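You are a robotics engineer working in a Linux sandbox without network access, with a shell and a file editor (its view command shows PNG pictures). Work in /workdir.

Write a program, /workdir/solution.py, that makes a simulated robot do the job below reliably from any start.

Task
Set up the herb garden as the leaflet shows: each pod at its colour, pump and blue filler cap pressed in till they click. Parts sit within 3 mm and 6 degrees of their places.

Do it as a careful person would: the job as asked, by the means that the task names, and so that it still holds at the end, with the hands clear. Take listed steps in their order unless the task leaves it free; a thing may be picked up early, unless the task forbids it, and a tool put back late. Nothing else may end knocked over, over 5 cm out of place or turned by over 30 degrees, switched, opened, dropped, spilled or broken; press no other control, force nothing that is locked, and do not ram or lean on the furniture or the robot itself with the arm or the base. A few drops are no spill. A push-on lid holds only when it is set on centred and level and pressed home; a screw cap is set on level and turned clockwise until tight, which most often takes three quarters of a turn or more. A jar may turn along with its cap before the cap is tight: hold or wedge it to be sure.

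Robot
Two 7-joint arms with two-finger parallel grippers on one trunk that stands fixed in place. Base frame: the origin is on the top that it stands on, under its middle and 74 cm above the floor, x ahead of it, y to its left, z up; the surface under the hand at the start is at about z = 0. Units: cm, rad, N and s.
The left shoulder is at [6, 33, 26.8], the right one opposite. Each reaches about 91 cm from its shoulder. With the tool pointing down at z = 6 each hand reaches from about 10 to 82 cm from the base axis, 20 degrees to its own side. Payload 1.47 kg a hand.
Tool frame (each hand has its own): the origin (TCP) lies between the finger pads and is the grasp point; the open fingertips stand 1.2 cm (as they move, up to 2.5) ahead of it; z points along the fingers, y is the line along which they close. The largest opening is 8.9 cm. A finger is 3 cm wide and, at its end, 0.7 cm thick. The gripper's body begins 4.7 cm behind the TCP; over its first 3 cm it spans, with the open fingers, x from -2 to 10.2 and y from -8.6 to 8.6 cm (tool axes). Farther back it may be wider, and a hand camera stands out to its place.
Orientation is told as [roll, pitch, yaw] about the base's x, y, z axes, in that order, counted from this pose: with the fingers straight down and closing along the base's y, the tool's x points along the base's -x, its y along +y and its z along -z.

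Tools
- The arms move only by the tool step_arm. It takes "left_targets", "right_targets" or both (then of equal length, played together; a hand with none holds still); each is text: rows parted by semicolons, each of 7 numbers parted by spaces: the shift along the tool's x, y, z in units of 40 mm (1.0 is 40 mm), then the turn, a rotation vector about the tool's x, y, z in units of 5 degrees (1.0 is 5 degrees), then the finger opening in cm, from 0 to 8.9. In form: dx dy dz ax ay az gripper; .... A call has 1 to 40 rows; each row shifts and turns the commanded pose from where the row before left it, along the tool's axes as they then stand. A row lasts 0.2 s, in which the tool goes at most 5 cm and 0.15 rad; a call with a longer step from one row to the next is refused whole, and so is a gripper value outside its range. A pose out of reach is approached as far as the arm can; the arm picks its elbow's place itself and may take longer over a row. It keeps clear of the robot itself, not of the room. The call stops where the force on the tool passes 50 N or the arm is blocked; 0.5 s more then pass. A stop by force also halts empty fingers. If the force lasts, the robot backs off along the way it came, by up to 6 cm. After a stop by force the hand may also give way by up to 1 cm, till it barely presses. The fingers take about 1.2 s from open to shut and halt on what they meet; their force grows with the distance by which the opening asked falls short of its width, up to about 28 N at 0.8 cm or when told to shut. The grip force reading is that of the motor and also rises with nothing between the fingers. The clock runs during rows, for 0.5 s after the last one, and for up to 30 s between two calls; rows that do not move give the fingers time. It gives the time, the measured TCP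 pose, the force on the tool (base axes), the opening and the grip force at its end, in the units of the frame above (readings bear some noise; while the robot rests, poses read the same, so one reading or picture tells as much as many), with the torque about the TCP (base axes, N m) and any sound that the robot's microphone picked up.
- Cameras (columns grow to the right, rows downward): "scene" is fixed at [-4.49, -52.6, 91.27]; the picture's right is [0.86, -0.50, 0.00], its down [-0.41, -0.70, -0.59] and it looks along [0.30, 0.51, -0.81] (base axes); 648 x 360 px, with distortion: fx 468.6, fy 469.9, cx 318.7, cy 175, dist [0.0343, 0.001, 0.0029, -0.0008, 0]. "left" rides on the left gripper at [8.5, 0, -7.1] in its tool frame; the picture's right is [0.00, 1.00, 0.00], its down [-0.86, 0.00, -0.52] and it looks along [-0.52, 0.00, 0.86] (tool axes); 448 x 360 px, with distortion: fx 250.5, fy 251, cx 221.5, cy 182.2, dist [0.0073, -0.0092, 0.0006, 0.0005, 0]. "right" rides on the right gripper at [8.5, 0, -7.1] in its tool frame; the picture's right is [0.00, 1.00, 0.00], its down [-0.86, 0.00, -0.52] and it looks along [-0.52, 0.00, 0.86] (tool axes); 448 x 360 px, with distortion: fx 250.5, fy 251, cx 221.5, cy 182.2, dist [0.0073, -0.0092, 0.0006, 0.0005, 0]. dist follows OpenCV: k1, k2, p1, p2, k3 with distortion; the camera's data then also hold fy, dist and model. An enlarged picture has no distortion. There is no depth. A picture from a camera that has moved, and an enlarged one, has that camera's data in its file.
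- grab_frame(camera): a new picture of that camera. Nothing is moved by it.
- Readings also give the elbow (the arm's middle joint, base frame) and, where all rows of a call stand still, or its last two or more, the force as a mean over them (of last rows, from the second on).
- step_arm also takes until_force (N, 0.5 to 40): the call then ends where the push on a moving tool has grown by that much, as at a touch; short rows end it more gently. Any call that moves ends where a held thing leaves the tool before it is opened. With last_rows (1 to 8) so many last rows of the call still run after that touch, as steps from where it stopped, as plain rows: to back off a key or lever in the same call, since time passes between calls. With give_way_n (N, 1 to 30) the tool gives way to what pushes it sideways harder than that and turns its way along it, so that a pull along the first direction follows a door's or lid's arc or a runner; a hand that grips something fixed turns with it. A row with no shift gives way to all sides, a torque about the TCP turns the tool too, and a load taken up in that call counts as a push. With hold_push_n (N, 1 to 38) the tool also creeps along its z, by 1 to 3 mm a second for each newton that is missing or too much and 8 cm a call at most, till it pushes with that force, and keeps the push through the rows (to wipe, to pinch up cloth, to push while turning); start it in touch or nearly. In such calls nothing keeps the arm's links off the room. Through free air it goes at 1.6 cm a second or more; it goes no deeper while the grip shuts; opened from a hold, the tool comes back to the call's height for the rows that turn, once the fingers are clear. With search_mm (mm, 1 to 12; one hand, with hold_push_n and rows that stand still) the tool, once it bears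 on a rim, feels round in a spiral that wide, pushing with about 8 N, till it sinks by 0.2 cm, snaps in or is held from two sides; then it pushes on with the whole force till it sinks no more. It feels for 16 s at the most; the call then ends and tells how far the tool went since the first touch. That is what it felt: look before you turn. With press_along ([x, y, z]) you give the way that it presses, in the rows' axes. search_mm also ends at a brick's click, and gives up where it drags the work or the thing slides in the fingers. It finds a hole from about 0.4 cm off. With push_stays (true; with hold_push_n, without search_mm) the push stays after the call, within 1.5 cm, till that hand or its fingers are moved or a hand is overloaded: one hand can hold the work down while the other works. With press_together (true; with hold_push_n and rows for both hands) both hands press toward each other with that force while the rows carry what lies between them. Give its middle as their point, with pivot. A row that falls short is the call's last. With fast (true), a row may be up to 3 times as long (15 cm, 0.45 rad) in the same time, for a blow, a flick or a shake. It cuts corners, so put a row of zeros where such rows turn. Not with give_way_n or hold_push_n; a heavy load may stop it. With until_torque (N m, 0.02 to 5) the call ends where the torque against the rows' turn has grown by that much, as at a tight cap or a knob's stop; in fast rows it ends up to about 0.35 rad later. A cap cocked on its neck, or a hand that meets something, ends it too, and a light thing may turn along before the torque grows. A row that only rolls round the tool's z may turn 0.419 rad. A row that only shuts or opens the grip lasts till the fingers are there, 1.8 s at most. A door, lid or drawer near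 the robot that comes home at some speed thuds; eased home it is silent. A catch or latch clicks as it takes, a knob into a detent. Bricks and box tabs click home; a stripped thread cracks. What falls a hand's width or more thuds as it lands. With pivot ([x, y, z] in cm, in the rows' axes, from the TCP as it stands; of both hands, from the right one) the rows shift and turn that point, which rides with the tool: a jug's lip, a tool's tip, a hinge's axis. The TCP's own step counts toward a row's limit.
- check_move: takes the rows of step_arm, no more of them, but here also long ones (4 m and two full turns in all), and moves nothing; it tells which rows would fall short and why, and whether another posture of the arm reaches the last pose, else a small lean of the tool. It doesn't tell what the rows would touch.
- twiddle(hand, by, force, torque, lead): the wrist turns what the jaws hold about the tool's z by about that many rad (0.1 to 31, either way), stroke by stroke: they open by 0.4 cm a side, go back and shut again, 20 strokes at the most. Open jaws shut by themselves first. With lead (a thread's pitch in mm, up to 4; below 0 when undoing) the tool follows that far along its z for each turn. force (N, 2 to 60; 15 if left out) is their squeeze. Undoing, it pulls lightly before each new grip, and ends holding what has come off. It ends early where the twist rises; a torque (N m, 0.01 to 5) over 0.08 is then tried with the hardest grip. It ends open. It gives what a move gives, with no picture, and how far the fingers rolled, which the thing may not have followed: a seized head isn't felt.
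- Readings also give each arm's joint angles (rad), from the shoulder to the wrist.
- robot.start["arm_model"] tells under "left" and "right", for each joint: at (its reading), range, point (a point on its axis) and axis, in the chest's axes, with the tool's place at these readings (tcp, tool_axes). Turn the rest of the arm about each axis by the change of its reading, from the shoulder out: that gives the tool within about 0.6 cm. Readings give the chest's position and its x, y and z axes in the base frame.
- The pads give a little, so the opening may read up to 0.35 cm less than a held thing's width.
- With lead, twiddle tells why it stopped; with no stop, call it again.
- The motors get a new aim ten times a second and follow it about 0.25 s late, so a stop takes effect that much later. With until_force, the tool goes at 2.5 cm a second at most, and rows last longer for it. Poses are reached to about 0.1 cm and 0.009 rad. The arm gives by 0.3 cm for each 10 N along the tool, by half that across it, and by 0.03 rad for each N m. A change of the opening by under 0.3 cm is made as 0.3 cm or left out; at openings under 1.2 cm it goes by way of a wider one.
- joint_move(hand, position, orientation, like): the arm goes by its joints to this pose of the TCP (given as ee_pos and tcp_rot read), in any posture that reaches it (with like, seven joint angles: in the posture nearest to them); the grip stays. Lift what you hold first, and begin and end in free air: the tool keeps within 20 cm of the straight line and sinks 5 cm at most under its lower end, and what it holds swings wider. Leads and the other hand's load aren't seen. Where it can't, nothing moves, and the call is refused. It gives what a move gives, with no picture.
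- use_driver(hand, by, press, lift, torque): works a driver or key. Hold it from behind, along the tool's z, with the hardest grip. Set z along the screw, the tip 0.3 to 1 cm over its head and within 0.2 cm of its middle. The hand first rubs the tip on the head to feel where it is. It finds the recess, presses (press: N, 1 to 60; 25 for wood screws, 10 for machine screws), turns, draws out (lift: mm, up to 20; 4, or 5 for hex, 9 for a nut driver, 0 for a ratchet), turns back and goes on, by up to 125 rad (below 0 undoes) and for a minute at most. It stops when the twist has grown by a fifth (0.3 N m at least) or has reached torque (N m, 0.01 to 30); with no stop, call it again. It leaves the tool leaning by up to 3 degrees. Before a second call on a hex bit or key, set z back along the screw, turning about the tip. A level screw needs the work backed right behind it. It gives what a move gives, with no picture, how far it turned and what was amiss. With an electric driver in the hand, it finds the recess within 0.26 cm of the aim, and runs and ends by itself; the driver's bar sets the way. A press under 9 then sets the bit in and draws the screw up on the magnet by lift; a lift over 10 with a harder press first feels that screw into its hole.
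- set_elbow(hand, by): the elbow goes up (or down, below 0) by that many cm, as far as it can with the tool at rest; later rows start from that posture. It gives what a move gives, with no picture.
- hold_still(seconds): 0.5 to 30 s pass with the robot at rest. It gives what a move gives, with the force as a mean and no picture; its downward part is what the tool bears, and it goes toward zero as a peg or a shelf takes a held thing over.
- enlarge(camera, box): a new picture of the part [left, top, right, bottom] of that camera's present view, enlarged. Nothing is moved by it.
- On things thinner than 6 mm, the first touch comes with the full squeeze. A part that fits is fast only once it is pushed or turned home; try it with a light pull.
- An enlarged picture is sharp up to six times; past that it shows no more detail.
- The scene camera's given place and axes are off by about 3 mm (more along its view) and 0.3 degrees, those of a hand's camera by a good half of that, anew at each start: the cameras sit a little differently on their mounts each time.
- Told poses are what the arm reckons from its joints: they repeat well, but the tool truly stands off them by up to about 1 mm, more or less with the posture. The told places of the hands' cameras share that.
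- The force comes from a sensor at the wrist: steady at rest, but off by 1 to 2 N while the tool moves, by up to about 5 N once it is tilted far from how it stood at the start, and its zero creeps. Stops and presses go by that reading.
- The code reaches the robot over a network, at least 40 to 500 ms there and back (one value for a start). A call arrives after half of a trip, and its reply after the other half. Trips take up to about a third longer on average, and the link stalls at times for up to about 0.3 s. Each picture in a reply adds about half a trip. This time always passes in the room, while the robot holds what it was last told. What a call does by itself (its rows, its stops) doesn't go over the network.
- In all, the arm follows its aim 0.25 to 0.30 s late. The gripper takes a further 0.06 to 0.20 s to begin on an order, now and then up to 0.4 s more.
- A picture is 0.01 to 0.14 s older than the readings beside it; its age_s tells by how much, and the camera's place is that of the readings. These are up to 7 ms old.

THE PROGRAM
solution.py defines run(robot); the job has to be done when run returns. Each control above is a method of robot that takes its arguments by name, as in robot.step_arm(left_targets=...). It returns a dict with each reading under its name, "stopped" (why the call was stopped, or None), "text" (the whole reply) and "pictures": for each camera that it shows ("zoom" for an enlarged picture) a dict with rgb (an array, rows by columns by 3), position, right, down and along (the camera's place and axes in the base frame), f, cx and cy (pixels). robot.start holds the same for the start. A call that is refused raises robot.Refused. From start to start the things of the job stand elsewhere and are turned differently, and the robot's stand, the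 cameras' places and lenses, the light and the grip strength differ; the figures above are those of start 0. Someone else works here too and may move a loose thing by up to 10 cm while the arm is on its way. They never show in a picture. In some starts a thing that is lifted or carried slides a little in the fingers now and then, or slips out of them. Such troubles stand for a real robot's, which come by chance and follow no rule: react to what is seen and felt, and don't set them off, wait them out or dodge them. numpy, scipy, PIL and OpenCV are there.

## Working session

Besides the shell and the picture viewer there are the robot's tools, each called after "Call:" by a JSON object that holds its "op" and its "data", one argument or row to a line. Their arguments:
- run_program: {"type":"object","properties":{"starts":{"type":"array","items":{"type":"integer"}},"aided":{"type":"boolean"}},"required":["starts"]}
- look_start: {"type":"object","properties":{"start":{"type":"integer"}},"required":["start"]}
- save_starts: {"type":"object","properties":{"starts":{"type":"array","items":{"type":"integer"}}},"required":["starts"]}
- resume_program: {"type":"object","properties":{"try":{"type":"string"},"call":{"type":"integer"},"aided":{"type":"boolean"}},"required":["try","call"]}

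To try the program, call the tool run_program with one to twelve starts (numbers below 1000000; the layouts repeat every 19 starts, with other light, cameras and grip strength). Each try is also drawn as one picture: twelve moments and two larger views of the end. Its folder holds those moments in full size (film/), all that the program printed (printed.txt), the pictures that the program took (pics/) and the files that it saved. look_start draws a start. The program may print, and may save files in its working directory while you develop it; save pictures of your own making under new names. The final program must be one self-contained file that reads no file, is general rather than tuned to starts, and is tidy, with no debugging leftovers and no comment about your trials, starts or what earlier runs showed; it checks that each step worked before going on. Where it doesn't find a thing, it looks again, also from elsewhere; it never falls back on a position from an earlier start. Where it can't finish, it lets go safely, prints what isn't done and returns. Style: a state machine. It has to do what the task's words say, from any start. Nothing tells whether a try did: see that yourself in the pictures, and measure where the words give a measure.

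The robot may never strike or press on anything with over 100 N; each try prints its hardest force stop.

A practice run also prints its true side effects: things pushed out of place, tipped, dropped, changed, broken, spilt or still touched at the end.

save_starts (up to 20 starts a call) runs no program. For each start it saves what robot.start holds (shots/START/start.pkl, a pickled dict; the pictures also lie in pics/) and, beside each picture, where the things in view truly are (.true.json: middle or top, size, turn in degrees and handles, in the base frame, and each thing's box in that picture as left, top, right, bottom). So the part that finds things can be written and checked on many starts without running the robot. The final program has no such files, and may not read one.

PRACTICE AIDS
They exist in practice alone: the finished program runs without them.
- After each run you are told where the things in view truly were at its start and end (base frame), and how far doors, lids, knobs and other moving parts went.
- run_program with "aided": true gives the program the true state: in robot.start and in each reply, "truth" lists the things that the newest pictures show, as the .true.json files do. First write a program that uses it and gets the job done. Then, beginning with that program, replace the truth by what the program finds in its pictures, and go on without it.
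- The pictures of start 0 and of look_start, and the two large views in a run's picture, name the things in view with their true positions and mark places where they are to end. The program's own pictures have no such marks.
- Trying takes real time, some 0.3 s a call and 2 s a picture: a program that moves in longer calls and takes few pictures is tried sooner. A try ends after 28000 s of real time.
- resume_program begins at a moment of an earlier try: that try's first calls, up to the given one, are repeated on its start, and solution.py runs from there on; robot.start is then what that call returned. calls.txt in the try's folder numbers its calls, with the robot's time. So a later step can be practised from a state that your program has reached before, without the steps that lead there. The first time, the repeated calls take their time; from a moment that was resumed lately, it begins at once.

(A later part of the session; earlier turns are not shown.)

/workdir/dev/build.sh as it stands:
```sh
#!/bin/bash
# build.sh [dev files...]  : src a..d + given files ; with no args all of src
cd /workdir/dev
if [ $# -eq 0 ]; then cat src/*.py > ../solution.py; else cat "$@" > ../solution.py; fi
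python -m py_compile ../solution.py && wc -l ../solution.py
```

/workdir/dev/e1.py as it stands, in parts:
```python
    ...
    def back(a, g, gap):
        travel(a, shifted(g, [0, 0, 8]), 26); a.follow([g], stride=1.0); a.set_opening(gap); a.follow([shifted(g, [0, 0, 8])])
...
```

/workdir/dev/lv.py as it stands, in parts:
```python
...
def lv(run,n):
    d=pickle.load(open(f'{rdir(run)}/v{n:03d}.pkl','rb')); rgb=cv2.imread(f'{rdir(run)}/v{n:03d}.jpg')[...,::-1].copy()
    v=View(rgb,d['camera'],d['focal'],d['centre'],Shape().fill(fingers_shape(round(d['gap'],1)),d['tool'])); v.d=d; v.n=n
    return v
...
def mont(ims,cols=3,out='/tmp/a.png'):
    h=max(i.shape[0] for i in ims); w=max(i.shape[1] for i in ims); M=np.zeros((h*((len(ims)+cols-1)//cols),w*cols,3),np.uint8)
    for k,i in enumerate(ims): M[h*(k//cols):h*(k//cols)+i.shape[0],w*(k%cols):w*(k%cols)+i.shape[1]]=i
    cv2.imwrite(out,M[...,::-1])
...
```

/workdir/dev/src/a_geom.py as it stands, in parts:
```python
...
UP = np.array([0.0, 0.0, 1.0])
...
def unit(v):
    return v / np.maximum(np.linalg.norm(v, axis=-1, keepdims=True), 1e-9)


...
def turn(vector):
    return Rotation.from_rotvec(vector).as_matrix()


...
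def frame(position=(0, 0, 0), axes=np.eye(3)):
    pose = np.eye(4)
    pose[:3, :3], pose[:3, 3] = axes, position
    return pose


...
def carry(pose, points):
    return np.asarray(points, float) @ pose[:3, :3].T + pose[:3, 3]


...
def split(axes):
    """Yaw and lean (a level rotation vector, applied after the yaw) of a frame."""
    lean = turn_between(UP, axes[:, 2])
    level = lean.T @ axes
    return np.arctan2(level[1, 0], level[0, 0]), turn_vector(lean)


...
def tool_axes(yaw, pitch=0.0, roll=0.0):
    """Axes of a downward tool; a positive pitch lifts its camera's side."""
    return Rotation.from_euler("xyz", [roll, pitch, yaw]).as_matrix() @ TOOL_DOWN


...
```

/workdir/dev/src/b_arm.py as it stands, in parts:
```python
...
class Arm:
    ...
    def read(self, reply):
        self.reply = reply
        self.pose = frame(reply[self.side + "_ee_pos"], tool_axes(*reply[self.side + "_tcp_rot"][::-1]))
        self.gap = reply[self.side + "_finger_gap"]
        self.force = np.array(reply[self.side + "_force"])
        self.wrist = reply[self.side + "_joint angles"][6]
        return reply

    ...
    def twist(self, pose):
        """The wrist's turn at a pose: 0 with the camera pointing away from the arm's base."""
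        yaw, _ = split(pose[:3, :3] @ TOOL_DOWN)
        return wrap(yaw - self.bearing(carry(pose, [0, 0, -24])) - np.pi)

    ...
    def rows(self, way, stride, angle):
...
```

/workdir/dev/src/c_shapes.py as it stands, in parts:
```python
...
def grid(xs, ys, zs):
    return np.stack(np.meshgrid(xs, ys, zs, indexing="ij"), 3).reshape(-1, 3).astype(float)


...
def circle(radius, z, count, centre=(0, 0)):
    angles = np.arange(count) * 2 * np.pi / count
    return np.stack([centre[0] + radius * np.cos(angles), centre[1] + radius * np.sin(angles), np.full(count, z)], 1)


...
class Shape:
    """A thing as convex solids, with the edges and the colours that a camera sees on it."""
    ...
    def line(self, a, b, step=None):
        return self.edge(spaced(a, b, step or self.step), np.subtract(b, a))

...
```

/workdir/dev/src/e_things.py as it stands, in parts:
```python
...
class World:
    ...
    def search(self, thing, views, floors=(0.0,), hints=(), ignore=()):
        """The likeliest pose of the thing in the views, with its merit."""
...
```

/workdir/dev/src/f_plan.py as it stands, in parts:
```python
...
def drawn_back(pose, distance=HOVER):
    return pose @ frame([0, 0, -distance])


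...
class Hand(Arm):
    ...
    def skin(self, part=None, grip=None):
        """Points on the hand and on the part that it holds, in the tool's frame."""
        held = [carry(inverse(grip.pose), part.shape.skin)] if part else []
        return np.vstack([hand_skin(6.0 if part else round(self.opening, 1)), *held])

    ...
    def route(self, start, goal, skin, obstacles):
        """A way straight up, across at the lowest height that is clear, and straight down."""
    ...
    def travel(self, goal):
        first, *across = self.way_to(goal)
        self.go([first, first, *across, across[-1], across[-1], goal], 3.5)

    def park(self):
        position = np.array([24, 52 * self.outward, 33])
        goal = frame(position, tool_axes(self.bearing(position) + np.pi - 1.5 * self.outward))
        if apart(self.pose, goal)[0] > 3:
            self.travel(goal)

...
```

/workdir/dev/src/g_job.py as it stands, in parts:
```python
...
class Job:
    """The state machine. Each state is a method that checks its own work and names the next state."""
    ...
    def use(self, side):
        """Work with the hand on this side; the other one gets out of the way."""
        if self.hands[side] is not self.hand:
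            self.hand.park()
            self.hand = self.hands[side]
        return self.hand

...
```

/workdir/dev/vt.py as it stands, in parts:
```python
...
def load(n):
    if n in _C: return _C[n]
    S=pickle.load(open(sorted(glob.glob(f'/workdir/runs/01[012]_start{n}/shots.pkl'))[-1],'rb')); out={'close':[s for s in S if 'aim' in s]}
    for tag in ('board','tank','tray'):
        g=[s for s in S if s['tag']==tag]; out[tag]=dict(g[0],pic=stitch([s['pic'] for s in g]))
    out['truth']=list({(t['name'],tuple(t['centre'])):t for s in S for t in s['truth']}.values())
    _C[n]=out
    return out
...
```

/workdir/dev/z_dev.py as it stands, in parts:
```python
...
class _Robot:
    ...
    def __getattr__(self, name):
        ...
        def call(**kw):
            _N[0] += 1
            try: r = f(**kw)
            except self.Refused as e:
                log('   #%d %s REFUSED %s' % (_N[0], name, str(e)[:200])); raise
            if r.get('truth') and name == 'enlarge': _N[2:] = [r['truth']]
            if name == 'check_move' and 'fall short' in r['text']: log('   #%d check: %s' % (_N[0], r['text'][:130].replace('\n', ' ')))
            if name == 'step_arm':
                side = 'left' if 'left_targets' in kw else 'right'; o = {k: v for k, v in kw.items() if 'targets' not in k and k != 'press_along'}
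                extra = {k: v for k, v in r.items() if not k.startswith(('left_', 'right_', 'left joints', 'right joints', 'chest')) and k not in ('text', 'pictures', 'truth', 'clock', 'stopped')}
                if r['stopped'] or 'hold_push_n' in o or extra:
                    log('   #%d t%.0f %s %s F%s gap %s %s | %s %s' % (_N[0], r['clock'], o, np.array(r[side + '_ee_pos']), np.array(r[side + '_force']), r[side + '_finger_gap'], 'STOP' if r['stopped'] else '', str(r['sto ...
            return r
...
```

```bash
cd /workdir/runs; grep -v "check: " 015_start2/log.txt | tail -n 22 | cut -c1-200; grep -c "check: " 015_start?/log.txt; cat /tmp/t2.py
```

```text
  grip to_seat False pitch 75 lean 15 twist -0.10 open 5.6 [-0.   -0.    1.85]
PICK [pump on the tank] left call 256  real 427
  gap 4.02 F before [ 0.  -0.2 -0.1] after [ 0.1  0.2 -0.7]
SET_ASIDE [pump on the tank] left call 262  real 442
  in hand v18 True merit 0.54 [-0.01 -0.    0.03] [-0.3  0.3  0. ]
   #266 t204 {'until_force': 5.0} [59.59 47.06  3.15] F[-0.2  0.2  0.4] gap 4.02 STOP | the force on the tool changed by as much as was asked; the c {}
  let go: errors [52.17 -1.94  2.21] F [-0.2  0.2  0.4]
INSPECT [pump on the tank] left call 268  real 466
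  search v19 pump 0.86
  part [56.35 46.53  1.89] y95.8 t93.3 
APPROACH [pump on the tank] left call 271  real 473
  confirm v20 pump True merit 0.74 [ 0.16  0.13 -0.54] [ 3.4 -3.5 -0.2] 
  part [56.48 46.65  1.34] y98.9 t89.4 
  grip to_seat False pitch 75 lean 14 twist -0.09 open 5.6 [-0.   -0.    1.85]
PICK [pump on the tank] left call 312  real 508
  gap 4.02 F before [ 0.5 -0.1 -0.4] after [ 0.   0.3 -0.9]
SET_ASIDE [pump on the tank] left call 318  real 522
  in hand v21 True merit 0.52 [-0.02 -0.    0.02] [-0.1  0.  -0. ]
   #322 t238 {'until_force': 5.0} [59.6  47.11  3.13] F[ 0.1 -0.1  0.6] gap 4.02 STOP | the force on the tool changed by as much as was asked; the c {}
  let go: errors [52.18 -1.92  2.22] F [ 0.1 -0.1  0.6]
FINISH [pump on the tank] left call 324  real 537
END real 542 calls 325
015_start0/log.txt:6
015_start1/log.txt:3
015_start2/log.txt:196
015_start3/log.txt:30
exec(open('/workdir/dev/lv.py').read())
ims=[]
for n in eval(sys.argv[2]):
    v=lv(sys.argv[1],n); W,p=world_at(v); W.block([v],p)
    ims.append(overlay(v,[(p.shape,p.pose)] if len(sys.argv)<4 else [],480/v.size[0],str(n)+' '+p.name))
mont(ims,3)
```

```bash
cd /workdir/runs; sed -n '371,376p' 015_start1/calls.txt | cut -c1-600; sed -n '330,356p' 015_start1/log.txt | cut -c1-200 | sed 's/| the force on the tool changed by as much.*//'; ls 015_start1 | head -20
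```

```text
371 601.0 s step_arm
372 603.3 s step_arm
373 605.4 s step_arm
374 607.3 s step_arm
375 615.4 s step_arm
376 615.5 s check_move
  part [ 36.13 -24.95   0.88] y-7.9 t0.0 
APPROACH [cap on the deck] right call 352  real 1097
  confirm v76 cap True merit 0.74 [-0.02 -0.   -0.08] [-0. -0. -1.] 
  part [ 36.13 -24.95   0.83] y-7.9 t0.0 
  grip to_seat True pitch 0 lean 0 twist -0.92 open 4.4 [0.   0.   2.06]
PICK [cap on the deck] right call 355  real 1107
  gap 2.75 F before [-0.3 -1.2 -0.5] after [-0.1 -0.8 -0.6]
AIM [cap on the deck] right call 360  real 1121
  follow v77 deck True merit 0.66 [-0.01 -0.12  0.  ] [0.  0.  0.3]
  in hand v78 True merit 0.69 [ 0.05 -0.01 -0.02] [-0.3  2.4 -0. ]
  tank [26.63 14.73  0.  ] y34.5 t0.0  TRUE d[-0.05 -0.08 -0.  ] yaw 34.0 tilt 0 | part 
ALIGN [cap on the deck] right call 366  real 1143
  in hand v79 True merit 0.69 [-0.05  0.    0.03] [-0.3 -0.3 -0. ]
  adjust v79 deck merit 0.58 [ 0.03 -0.04  0.  ] [0. 0. 0.]  TRUE d[-0.02 -0.12 -0.  ] yaw 34.0 tilt 0
  tank [26.66 14.69  0.  ] y34.5 t0.0  TRUE d[-0.02 -0.12 -0.  ] yaw 34.0 tilt 0 | part 
INSERT [cap on the deck] right call 369  real 1154
   #371 t601 {'until_force': 5.0} [32.33 21.77 10.64] F[-0.2 -1.2  0.5] gap 2.75 STOP 
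   #372 t603 {'hold_push_n': 28} [32.4  21.86 10.4 ] F[ -8.  -14.4  27.3] gap 2.75  |  {'heard': 'snap'}
  let go: errors [ 0.16 -0.04  0.01] F [ -8.  -14.4  27.3]
  !! TROUBLE Trouble the right hand did not get through (out of reach)
RECOVER [cap on the deck] right call 374  real 1197
INSPECT [cap on the deck] left call 375  real 1211
  adjust v80 deck merit 0.61 [ 0.09 -0.04  0.  ] [ 0.   0.  -0.1]  TRUE d[ 0.07 -0.16 -0.  ] yaw 34.0 tilt 0
  seated v80 merit 0.81 
  part [32.4  21.79  7.02] y34.4 t0.0 
INSPECT [post on the tank] left call 378  real 1220
  search v81 post 0.73
calls.txt
film
film.png
job_119.pkl
job_143.pkl
job_167.pkl
job_19.pkl
job_192.pkl
job_214.pkl
job_236.pkl
job_259.pkl
job_280.pkl
job_302.pkl
job_325.pkl
job_349.pkl
job_374.pkl
job_378.pkl
job_408.pkl
job_434.pkl
job_49.pkl
```

```bash
cd /workdir/runs; grep -v "check: " 015_start3/log.txt | sed -n '47,150p' | cut -c1-200 | sed 's/| the force on the tool changed by as much.*//'
```

```text
INSPECT [pump on the tank] left call 19  real 76
  search v4 pump 0.77
  part [28.12 50.94  1.9 ] y-25.0 t86.6 
APPROACH [pump on the tank] left call 23  real 111
  confirm v5 pump True merit 0.71 [-0.04 -0.2  -0.46] [-5.   3.2 -0.5] 
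  part [28.05 50.75  1.43] y-25.4 t80.9 
  grip to_seat False pitch 75 lean 7 twist 0.40 open 5.6 [0.   0.   1.85]
PICK [pump on the tank] left call 56  real 156
  gap 4.05 F before [ 0.4 -0.3  0. ] after [ 0.2  0.  -0.4]
SET_ASIDE [pump on the tank] left call 62  real 173
  in hand v6 True merit 0.55 [ 0.14 -0.02 -0.24] [-1.   4.  -0.3]
   #66 t89 {'until_force': 5.0} [18.55 11.91  3.19] F[0.4 0.3 0.2] gap 4.05 STOP 
  let go: errors [16.48 -1.82  1.89] F [0.4 0.3 0.2]
INSPECT [pump on the tank] left call 68  real 205
  search v7 pump 0.77
  part [21.42 11.93  1.2 ] y-88.8 t80.5 
APPROACH [pump on the tank] left call 71  real 208
  confirm v8 pump True merit 0.58 [-0.11 -0.    0.04] [ 0.9 -8.7  0. ] 
  part [21.39 11.93  1.22] y-89.1 t89.4 
  grip to_seat False pitch 45 lean 44 twist -1.31 open 5.6 [0.   0.   1.85]
APPROACH [pump on the tank] left call 75  real 222
  confirm v9 pump True merit 0.71 [0.43 0.02 0.48] [ -1.8 -13.   -0.1] 
  part [21.81 11.9   1.7 ] y-85.9 t102.8 
  grip to_seat False pitch 45 lean 58 twist 2.01 open 5.6 [-0.35  0.    2.15]
APPROACH [pump on the tank] left call 79  real 237
  confirm v10 pump True merit 0.60 [-0.49  0.01 -0.44] [ 3.  13.4 -0. ] 
  part [21.44 11.94  1.22] y-88.7 t89.6 
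  grip to_seat False pitch 60 lean 30 twist -1.57 open 5.6 [0.7  0.   2.45]
PICK [pump on the tank] left call 83  real 256
  gap 4.0 F before [ 0.2 -0.4  0.3] after [ 0.1 -0.3 -0.8]
SET_ASIDE [pump on the tank] left call 87  real 273
  in hand v11 True merit 0.68 [-0.03 -0.   -0.08] [-0.4  0.1 -0.1]
   #91 t149 {'until_force': 5.0} [15.15  9.08  3.33] F[ 0.8 -0.5  0.8] gap 4.0 STOP 
  let go: errors [19.4  -0.53  1.05] F [ 0.8 -0.5  0.8]
INSPECT [pump on the tank] left call 93  real 306
  search v12 pump 0.93
  part [13.89  7.02  0.14] y-29.8 t0.0 
APPROACH [pump on the tank] left call 96  real 311
  confirm v13 pump True merit 0.64 [ 0.04 -0.04  0.05] [-0.  0. -0.] 
  part [13.9   7.01  0.13] y-29.8 t0.0 
  grip to_seat True pitch 15 lean 15 twist -1.03 open 5.6 [-0.    0.    1.85]
PICK [pump on the tank] left call 99  real 317
  gap 4.0 F before [ 0.1 -0.3  0.6] after [ 0.3  0.2 -0.2]
AIM [pump on the tank] left call 105  real 334
  follow v14 tank True merit 0.45 [ 0.26 -0.09  0.  ] [-0.   0.   0.1]
  in hand v15 True merit 0.43 [-0.12 -0.   -0.01] [-0.1 -0.2 -0.2]
  tank [32.4   4.86  0.  ] y-149.7 t0.0  TRUE d[ 0.11 -0.17  0.  ] yaw -150.0 tilt 0 | part 
ALIGN [pump on the tank] left call 111  real 349
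  in hand v16 True merit 0.43 [0.01 0.   0.01] [-0.2  0.2 -0. ]
  adjust v16 tank merit 0.40 [0.01 0.08 0.  ] [0. 0. 0.]  TRUE d[ 0.12 -0.09  0.  ] yaw -150.0 tilt 0
  tank [32.41  4.94  0.  ] y-149.7 t0.0  TRUE d[ 0.12 -0.09  0.  ] yaw -150.0 tilt 0 | part 
INSERT [pump on the tank] left call 114  real 363
   #118 t188 {'until_force': 5.0} [33.07  3.73  5.33] F[-2.3  0.8  2.8] gap 4.0 STOP 
   #119 t190 {'hold_push_n': 28} [33.21  3.47  4.58] F[-10.8   9.6  31.3] gap 4.0  |  {'heard': 'snap'}
  let go: errors [ 0.3  -0.6   0.01] F [-10.8   9.6  31.3]
CHECK [pump on the tank] left call 121  real 383
  adjust v17 tank merit 0.44 [0.02 0.03 0.  ] [-0.   0.  -0.1]  TRUE d[ 0.14 -0.06  0.  ] yaw -150.0 tilt 0
  seated v17 merit 0.4 
INSPECT [deck on the tank] left call 122  real 384
  search v18 deck 1.05
  part [47.99 39.42  1.62] y2.9 t4.1  TRUE d[ 0.17 -0.16  0.06] yaw 3.0 tilt 4
APPROACH [deck on the tank] left call 125  real 391
  confirm v19 deck True merit 0.85 [ 0.03  0.2  -0.07] [ 0.4 -0.1  0. ]  TRUE d[ 0.2   0.04 -0.  ] yaw 3.0 tilt 4
  part [48.   39.59  1.51] y2.9 t4.0  TRUE d[ 0.17 -0.   -0.04] yaw 3.0 tilt 4
  grip to_seat True pitch 0 lean 4 twist -0.15 open 2.8 [0.   0.   1.73]
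PICK [deck on the tank] left call 128  real 400
  gap 1.2 F before [ 0.  -0.1  0.2] after [ 0.4 -0.4 -1. ]
AIM [deck on the tank] left call 132  real 415
  follow v20 tank True merit 0.43 [-0.34 -0.03  0.  ] [0.  0.  0.4]
  in hand v21 True merit 0.73 [-0.03  0.01 -0.06] [-0.2 -0.   0.2]
  tank [32.1   4.95  0.  ] y-149.3 t0.0  TRUE d[-0.19 -0.08  0.  ] yaw -150.0 tilt 0 | part  TRUE d[ 2.83 -8.61  0.04] yaw -150.0 tilt 0
INSERT [deck on the tank] left call 138  real 436
   #140 t231 {'until_force': 5.0} [33.35  2.84 11.13] F[ 0.4 -0.3 -1. ] gap 1.2 STOP 
   #141 t249 {'hold_push_n': 10, 'search_mm': 4} [33.41  3.17 10.42] F[-6.7  2.8  5.3] gap 1.2  |  {'the left tool went since the first touch': [0.02, 0.33, -0.44]}
  let go: errors [ 0.44 -0.05  0.07] F [-6.7  2.8  5.3]
CHECK [deck on the tank] left call 143  real 493
  adjust v22 tank merit 0.10 [-0.12 -0.22  0.  ] [-0.   0.  -0.1]  TRUE d[-0.21 -0.8   0.  ] yaw -153.0 tilt 0
  seated v22 merit None  TRUE d[ 0.01 -0.16  0.  ] yaw -153.0 tilt 0
  !! TROUBLE Trouble it does not sit right
RECOVER [deck on the tank] left call 144  real 493
INSPECT [deck on the tank] left call 144  real 493
  adjust v23 tank merit 0.13 [ 0.05 -0.05  0.  ] [ 0.   0.  -0.2]  TRUE d[-0.16 -0.86  0.  ] yaw -153.0 tilt 0
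  seated v23 merit 0.32  TRUE d[ 0.01 -0.16  0.  ] yaw -153.0 tilt 0
  seats? [0.51 0.02 0.03]
  search v23 deck 1.11
  part [32.14  5.34  7.25] y-153.0 t0.0  TRUE d[-0.16 -0.16  0.1 ] yaw -153.0 tilt 0
APPROACH [deck on the tank] left call 147  real 501
  confirm v24 deck True merit 0.78 [ 0.24  0.21 -0.06] [ 0.  -0.   0.2]  TRUE d[0.08 0.05 0.04] yaw -153.0 tilt 0
  part [32.42  5.54  7.23] y-152.9 t0.0  TRUE d[0.12 0.04 0.08] yaw -153.0 tilt 0
  grip to_seat True pitch 0 lean 0 twist 1.30 open 2.8 [0.   0.   1.73]
PICK [deck on the tank] left call 150  real 513
  gap 1.2 F before [ 0.3 -0.6  0.3] after [ 0.2 -0.3 -1.2]
AIM [deck on the tank] left call 155  real 525
  follow v25 tank True merit 0.67 [0.29 1.01 0.  ] [-0.   0.  -3.4]
  in hand v26 True merit 0.84 [-0.06 -0.    0.03] [-0.1  0.  -0.2]
  tank [32.33  5.69  0.  ] y-153.0 t0.0  TRUE d[0.07 0.12 0.  ] yaw -153.0 tilt 0 | part  TRUE d[ 6.35 -6.09  0.03] yaw -150.0 tilt 0
INSERT [deck on the tank] left call 161  real 535
   #163 t286 {'until_force': 5.0} [33.46  3.5  10.71] F[-0.3 -0.9 -0.9] gap 1.2 STOP 
  let go: errors [0.07 0.02 0.  ] F [-0.3 -0.9 -0.9]
CHECK [deck on the tank] left call 165  real 548
  adjust v27 tank merit 0.66 [ 0.01 -0.05  0.  ] [ 0.  0. -0.]  TRUE d[0.09 0.07 0.  ] yaw -153.0 tilt 0
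  seated v27 merit 0.78  TRUE d[0.01 0.03 0.07] yaw -153.0 tilt 0
  seats? [ 0.07 -0.    0.01]
INSPECT [green pod on the deck] right call 167  real 558
```

```bash
cd /workdir; python -c "
import pickle,numpy as np
d=pickle.load(open('runs/015_start2/job_19.pkl','rb'))
m=d['start']['arm_model']
for s in ('left','right'):
    print(s)
    for k,v in m[s].items(): print(' ',k,np.array(v).round(2).tolist())
print({k:v for k,v in d['start'].items() if k not in ('arm_model','pictures','text')})
"; cat /tmp/p1.py; cd dev; python /tmp/t2.py 015_start2 "(1,2,3,7,8,9)" x
```

```text
left
  at [0.79, -0.27, -0.13, 2.01, -0.03, 1.4, -2.47]
  range [[-3.05, 3.05], [-2.02, 2.06], [-3.05, 3.05], [-0.05, 3.16], [-3.05, 3.05], [-1.66, 3.11], [-3.05, 3.05]]
  point [[6.0, 33.0, 0.0], [6.0, 33.0, 0.0], [0.48, 38.56, 28.24], [4.49, 35.47, 29.63], [32.12, 13.87, 31.41], [32.12, 13.87, 31.41], [38.07, 9.14, 21.71]]
  axis [[0.0, 0.0, -1.0], [0.71, 0.7, 0.0], [0.19, -0.19, -0.96], [0.62, 0.79, -0.03], [-0.77, 0.61, 0.17], [0.62, 0.78, 0.0], [-0.0, -0.0, 1.0]]
import sys,pickle,time,glob
src=''.join(open(f).read() for f in sorted(glob.glob('/workdir/dev/src/*.py'))); exec(src)
np.set_printoptions(precision=2,suppress=True,linewidth=200)
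class R:
    Refused=KeyError
    def __init__(s,n): s.start=pickle.load(open(f'/workdir/shots/{n}/start.pkl','rb'))
class V:
    def colour(s,n): return np.ones((10,10),np.float32)
    def project(s,p): return np.full(p.shape[:-1]+(2,),5.),None
for n in eval(sys.argv[1]):
    J=Job(R(n-19)); W=J.world; W.overviews=[V()]
    for t,p in zip(W.things,pickle.load(open(f'/tmp/W{n}.pkl','rb'))): t.pose=p
    out=[]
    for st in J.steps:
        st.part=part=next(p for p in st.parts if not p.placed); h=J.hands['left' if part.centre()[1]>0 else 'right']; t0=time.time()
        for att in('seated','upright','lying'):
            T=st.targets() if att=='seated' else W.free_rests(part,att)
            c=next(h.good_grips(part,T,(.35 if st.clicks else 1.2) if att=='seated' else 3.14),None)
            if c: break
        if c:
            g,t=c; r1=h.room(part.pose@g.pose,g.width,W.obstacles()); r2=h.room(t.pose@g.pose,g.width,W.obstacles(part).fill(part.shape,t.pose))
            pit=np.degrees(np.arccos(-np.clip(g.pose[2,2],-1,1)))
            if att!='seated' or pit>1 or r1[0]>1.5 or r2[0]>1.5 or time.time()-t0>1.5 or n==19: out.append('%s %s t%.0f p%.0f r%.1f/%.1f o%.1f/%.1f %.0fs'%(part.name[:5],att[:2],np.degrees(tilt_of(part.pose)),pit,r1[0],r2[0],r1[1]-g.width,r2[1]-g.width,time.time()-t0))
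        else: out.append('%s NONE %.0fs'%(part.name,time.time()-t0))
        part.pose=st.goal(); part.placed=True
    print(n,' | '.join(out),flush=True)Traceback (most recent call last):
  File "<string>", line 7, in <module>
    for k,v in m[s].items(): print(' ',k,np.array(v).round(2).tolist())
                                         ~~~~~~~~~~~~~~~~~^^^
numpy._core._exceptions._UFuncOutputCastingError: Cannot cast ufunc 'multiply' output from dtype('float64') to dtype('bool') with casting rule 'same_kind'
```

View /tmp/a.png

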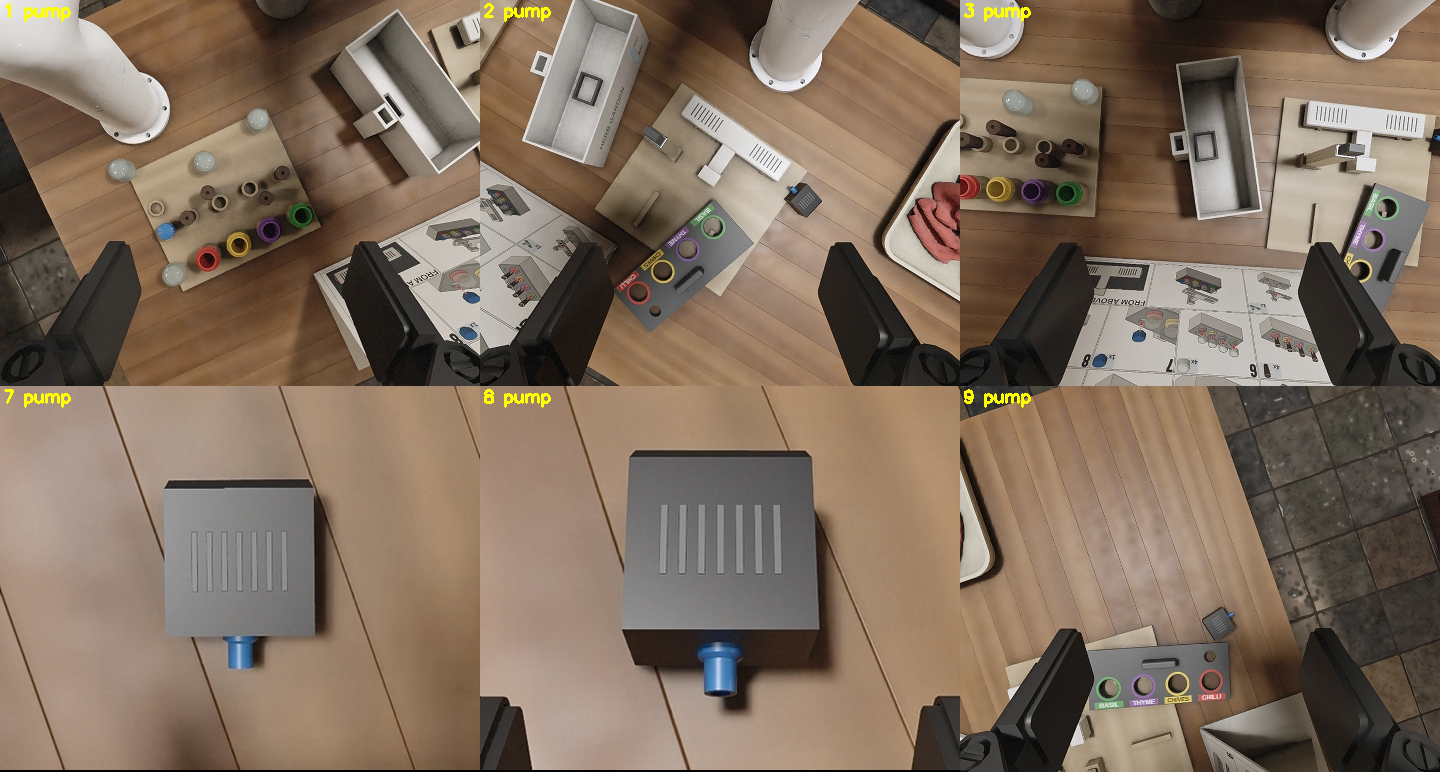

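```bash
cd /workdir/dev; cat > z_reach.py <<'EOF'


import pickle
def run(robot):
    job = Job(robot); rng = np.random.default_rng(int(abs(robot.start['left_ee_pos'][0]) * 1000)); out = []
    side = 'left' if robot.start['left_ee_pos'][0] > 38.1 and robot.start['left_ee_pos'][0] < 38.3 else 'right'
    job.hands['right' if side == 'left' else 'left'].park()
    h = job.hands[side]; h.travel(frame(h.base + [33, 0, 25], tool_axes(np.pi)))
    job.world.leaflet.pose = frame([300, 0, 0])
    for k in range(1500):
        r, b, z = rng.uniform(12, 68), rng.uniform(-1.5, 1.0) * h.outward, rng.choice([3.5, 3.5, 3.5, 11, 21])
        lean, d, yaw = rng.uniform(0, 1.2) if z < 5 else rng.uniform(0, 0.5), rng.uniform(-np.pi, np.pi), rng.uniform(-np.pi, np.pi)
        pose = frame(h.base + [r * np.cos(b), r * np.sin(b), z], turn(lean * np.array([np.cos(d), np.sin(d), 0])) @ tool_axes(yaw))
        way = [*h.route(h.pose, drawn_back(pose), h.skin(), Shape()), drawn_back(pose), pose]
        try: text = robot.check_move(**{side + '_targets': ';'.join(h.rows(way, 200, 3))})['text']
        except robot.Refused as e: text = 'REFUSED ' + str(e)
        out.append((pose, len(way), text, h.twist(pose)))
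    pickle.dump((side, h.base, out), open('reach.pkl', 'wb'))
EOF
./build.sh src/*.py z_reach.py
```

```text
1694 ../solution.py
```

Call:
{"op": "run_program", "data": {
  "starts": [0,1],
  "aided": true
}}

```text
start 0: the program ran to its end; ended at 163 s after 1502 calls; force stops 0; side effects: none; picture: runs/016_start0/film.png
truly, at the start (base frame, cm): herb garden tank middle [25.1, 4.2, 3.6], turned 179.0 degrees; garden deck middle [39.5, 34.4, 2.8], turned -93.0 degrees; green basil pod middle [34.6, -13.9, 3.1], turned -93.0 degrees; seeded peat cone middle [24.6, -13.7, 3.1], turned 148.0 degrees; sprouting dome middle [14.6, -10.9, 2.0], turned -147.0 degrees; purple thyme pod middle [34.3, -19.5, 3.1], turned -93.0 degrees; seeded peat cone middle [24.3, -19.2, 3.1], turned -101.0 degrees; yellow chives pod middle [34.0, -25.1, 3.1], turned -93.0 degrees; seeded peat cone middle [29.2, -19.2, 3.1], turned 42.0 degrees; sprouting dome middle [19.0, -24.2, 2.3], turned -93.0 degrees; red chilli pod middle [33.7, -30.7, 3.1], turned -93.0 degrees; seeded peat cone middle [26.2, -30.2, 3.1], turned -93.0 degrees; sprouting dome middle [18.7, -29.8, 2.3], turned -93.0 degrees; lamp post middle [28.6, 27.0, 8.0], turned -93.0 degrees; grow lamp hood middle [24.4, 35.3, 3.0], turned -93.0 degrees; garden pump middle [29.5, 43.0, 3.4], turned -93.0 degrees
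truly, at the end (base frame, cm): herb garden tank middle [25.1, 4.2, 3.6], turned 179.0 degrees; garden deck middle [39.5, 34.4, 2.8], turned -93.0 degrees; green basil pod middle [34.6, -13.9, 3.1], turned -93.0 degrees; seeded peat cone middle [24.6, -13.7, 3.1], turned 148.0 degrees; sprouting dome middle [14.6, -10.9, 2.0], turned -147.0 degrees; purple thyme pod middle [34.3, -19.5, 3.1], turned -93.0 degrees; seeded peat cone middle [24.3, -19.2, 3.1], turned -101.0 degrees; sprouting dome middle [16.5, -37.9, 2.0], turned 97.0 degrees; yellow chives pod middle [34.0, -25.1, 3.1], turned -93.0 degrees; seeded peat cone middle [29.2, -19.2, 3.1], turned 42.0 degrees; sprouting dome middle [19.0, -24.2, 2.3], turned -93.0 degrees; red chilli pod middle [33.7, -30.7, 3.1], turned -93.0 degrees; seeded peat cone middle [26.2, -30.2, 3.1], turned -93.0 degrees; sprouting dome middle [18.7, -29.8, 2.3], turned -93.0 degrees; lamp post middle [28.6, 27.0, 8.0], turned -93.0 degrees; grow lamp hood middle [24.4, 35.3, 3.0], turned -93.0 degrees

start 1: the program ran to its end; ended at 196 s after 1502 calls; force stops 0; side effects: none; picture: runs/016_start1/film.png
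truly, at the start (base frame, cm): herb garden tank middle [25.8, 15.7, 3.6], turned 34.0 degrees; garden deck middle [37.6, 46.4, 2.8], turned -85.0 degrees; green basil pod middle [39.7, -2.1, 3.1], turned -85.0 degrees; seeded peat cone middle [32.2, -2.7, 3.1], turned -85.0 degrees; sprouting dome middle [26.5, -1.0, 2.3], turned -176.0 degrees; purple thyme pod middle [40.1, -7.7, 3.1], turned -85.0 degrees; seeded peat cone middle [32.7, -8.3, 3.1], turned -85.0 degrees; sprouting dome middle [42.8, -25.1, 2.3], turned 7.0 degrees; yellow chives pod middle [40.6, -13.2, 3.1], turned -85.0 degrees; seeded peat cone middle [27.3, -13.8, 3.1], turned -129.0 degrees; sprouting dome middle [20.7, -12.6, 2.1], turned 120.0 degrees; red chilli pod middle [41.1, -18.8, 3.1], turned -85.0 degrees; seeded peat cone middle [33.6, -19.5, 3.1], turned -85.0 degrees; sprouting dome middle [26.1, -20.1, 2.3], turned -85.0 degrees; lamp post middle [27.8, 37.6, 8.0], turned -85.0 degrees; grow lamp hood middle [22.6, 45.1, 3.0], turned -85.0 degrees
truly, at the end (base frame, cm): herb garden tank middle [25.8, 15.7, 3.6], turned 34.0 degrees; garden deck middle [37.6, 46.4, 2.8], turned -85.0 degrees; green basil pod middle [39.7, -2.1, 3.1], turned -85.0 degrees; seeded peat cone middle [32.2, -2.7, 3.1], turned -85.0 degrees; sprouting dome middle [26.5, -1.0, 2.3], turned -176.0 degrees; purple thyme pod middle [40.1, -7.7, 3.1], turned -85.0 degrees; seeded peat cone middle [32.7, -8.3, 3.1], turned -85.0 degrees; sprouting dome middle [42.8, -25.1, 2.3], turned 7.0 degrees; yellow chives pod middle [40.6, -13.2, 3.1], turned -85.0 degrees; seeded peat cone middle [27.3, -13.8, 3.1], turned -129.0 degrees; sprouting dome middle [20.7, -12.6, 2.1], turned 120.0 degrees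; red chilli pod middle [41.1, -18.8, 3.1], turned -85.0 degrees; seeded peat cone middle [33.6, -19.5, 3.1], turned -85.0 degrees; sprouting dome middle [26.1, -20.1, 2.3], turned -85.0 degrees; lamp post middle [27.8, 37.6, 8.0], turned -85.0 degrees; grow lamp hood middle [22.6, 45.1, 3.0], turned -85.0 degrees
```

```bash
cd /workdir/dev; cat > /tmp/r1.py <<'EOF'
exec(open('/workdir/dev/lv.py').read())
import re,collections
import matplotlib; matplotlib.use('Agg'); import matplotlib.pyplot as plt
rows=[]
for s in (0,1):
    side,base,out=pickle.load(open(f'/workdir/runs/016_start{s}/reach.pkl','rb')); sg=np.sign(base[1]); print(side,len(out))
    for pose,n,text,tw in out:
        m=re.search(r'\(row (\d+): ([^;]*)',text); why='ok' if 'fall short' not in text else re.sub(r' \(1 is.*','',m.group(2)) if m else text[:30]
        if text.startswith('REF'): why='refused'
        last = 'fall short' in text and re.search(r'short: row ([\d, ]+)',text).group(1).replace(' ','').split(',')[-1]==str(n)
        w=carry(pose,[0,0,-24])-base; p=pose[:3,3]-base
        er=unit(w*[1,1,0]); back=-pose[:3,2]
        rows.append(dict(why=why,last=last,r=np.hypot(*p[:2]),rw=np.hypot(*w[:2]),zw=w[2],z=p[2],lr=np.degrees(np.arcsin(back@er)),lt=np.degrees(np.arcsin(back@np.cross(UP,er)))*sg,tw=tw*sg,b=np.arctan2(w[1],w[0])*sg,pose=pose,side=side))
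pickle.dump(rows,open('/tmp/reach.pkl','wb'))
C=collections.Counter(r['why'] for r in rows); print(C.most_common())
def cls(r):
    w=r['why']
    return 'g' if w=='ok' else 'k' if 'body' in w or 'itself' in w else 'b' if 'stretched' in w else 'm' if '7' in w else 'r' if '4' in w else 'orange'
fig,ax=plt.subplots(2,3,figsize=(15,9))
for a,(x,y,f) in zip(ax.flat,[('rw','lr',lambda r:r['z']<5),('rw','lt',lambda r:r['z']<5),('rw','b',lambda r:r['z']<5),('tw','lt',lambda r:r['z']<5 and 22<r['rw']<60),('lr','lt',lambda r:r['z']<5 and 22<r['rw']<60 and abs(r['tw'])<2.2),('rw','zw',lambda r:r['z']>5)]):
    R=[r for r in rows if f(r)]; a.scatter([r[x] for r in R],[r[y] for r in R],c=[cls(r) for r in R],s=7); a.set_xlabel(x); a.set_ylabel(y); a.grid()
plt.tight_layout(); plt.savefig('/tmp/a.png',dpi=90)
EOF
python /tmp/r1.py
```

```text
Traceback (most recent call last):
  File "/tmp/r1.py", line 3, in <module>
    import matplotlib; matplotlib.use('Agg'); import matplotlib.pyplot as plt
    ^^^^^^^^^^^^^^^^^
ModuleNotFoundError: No module named 'matplotlib'
```

```bash
cd /workdir/dev; ls -la --time-style=full-iso ../runs/016_start0 ../runs/016_start1 | cut -c30-; python - <<'EOF'
s=open('/tmp/r1.py').read()
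s=s.replace("import matplotlib; matplotlib.use('Agg'); import matplotlib.pyplot as plt\n","")
i=s.index("fig,ax=")
s=s[:i]+'''COL=dict(g=(0,170,0),k=(0,0,0),b=(0,0,255),m=(255,0,255),r=(255,0,0),orange=(255,150,0))
def scat(R,x,y):
    im=np.full((420,500,3),255,np.uint8); X=np.array([r[x] for r in R]); Y=np.array([r[y] for r in R])
    fx=lambda v:int(35+(v-X.min())/np.ptp(X)*455); fy=lambda v:int(395-(v-Y.min())/np.ptp(Y)*385)
    for A,f,h in ((X,fx,1),(Y,fy,0)):
        st=10 if np.ptp(A)>20 else 0.5 if np.ptp(A)<5 else 1
        for t in np.arange(np.ceil(A.min()/st)*st,A.max(),st):
            if h: cv2.line(im,(f(t),10),(f(t),395),(220,220,220)); cv2.putText(im,'%g'%t,(f(t)-8,410),0,0.35,(0,0,0))
            else: cv2.line(im,(35,f(t)),(490,f(t)),(220,220,220)); cv2.putText(im,'%g'%t,(2,f(t)+4),0,0.35,(0,0,0))
    for r in R: cv2.circle(im,(fx(r[x]),fy(r[y])),2,COL[cls(r)],-1)
    cv2.putText(im,y+' vs '+x,(40,22),0,0.5,(0,0,0),2); return im
mont([scat([r for r in rows if f(r)],x,y) for x,y,f in [('rw','lr',lambda r:r['z']<5),('rw','lt',lambda r:r['z']<5),('rw','b',lambda r:r['z']<5),('tw','lt',lambda r:r['z']<5 and 22<r['rw']<60),('lr','lt',lambda r:r['z']<5 and 22<r['rw']<60 and abs(r['tw'])<2.2),('rw','zw',lambda r:r['z']>5)]])
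'''
open('/tmp/r1.py','w').write(s)
EOF
python /tmp/r1.py
```

```text
4096 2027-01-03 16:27:40.862347801 +0000 .
4096 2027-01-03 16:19:36.026330081 +0000 ..
4066 1970-01-01 00:00:00.000000000 +0000 calls.txt
4096 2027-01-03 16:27:40.714347796 +0000 film
6864 1970-01-01 00:00:00.000000000 +0000 film.png
4096 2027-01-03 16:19:33.997383824 +0000 pics
   0 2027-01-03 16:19:33.984468225 +0000 printed.txt
2435 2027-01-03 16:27:28.763312276 +0000 reach.pkl
4347 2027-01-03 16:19:33.687574863 +0000 solution.py



4096 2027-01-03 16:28:36.130349821 +0000 .
4096 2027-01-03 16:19:36.026330081 +0000 ..
4226 1970-01-01 00:00:00.000000000 +0000 calls.txt
4096 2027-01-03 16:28:36.006349816 +0000 film
8040 1970-01-01 00:00:00.000000000 +0000 film.png
4096 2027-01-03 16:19:36.356714974 +0000 pics
   0 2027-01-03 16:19:36.334276155 +0000 printed.txt
3449 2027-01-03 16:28:20.322349243 +0000 reach.pkl
4347 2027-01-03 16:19:36.033955843 +0000 solution.py
left 1500
right 1500
[('ok', 2440), ("the arm would meet the robot's body", 214), ('the arm is stretched', 184), ('the arm would meet the other arm', 69), ('joint 2, 4 at its end', 68), ('joint 4 at its end', 15), ('joint 4, 7 at its end', 8), ('joint 2, 4, 7 at its end', 2)]
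```

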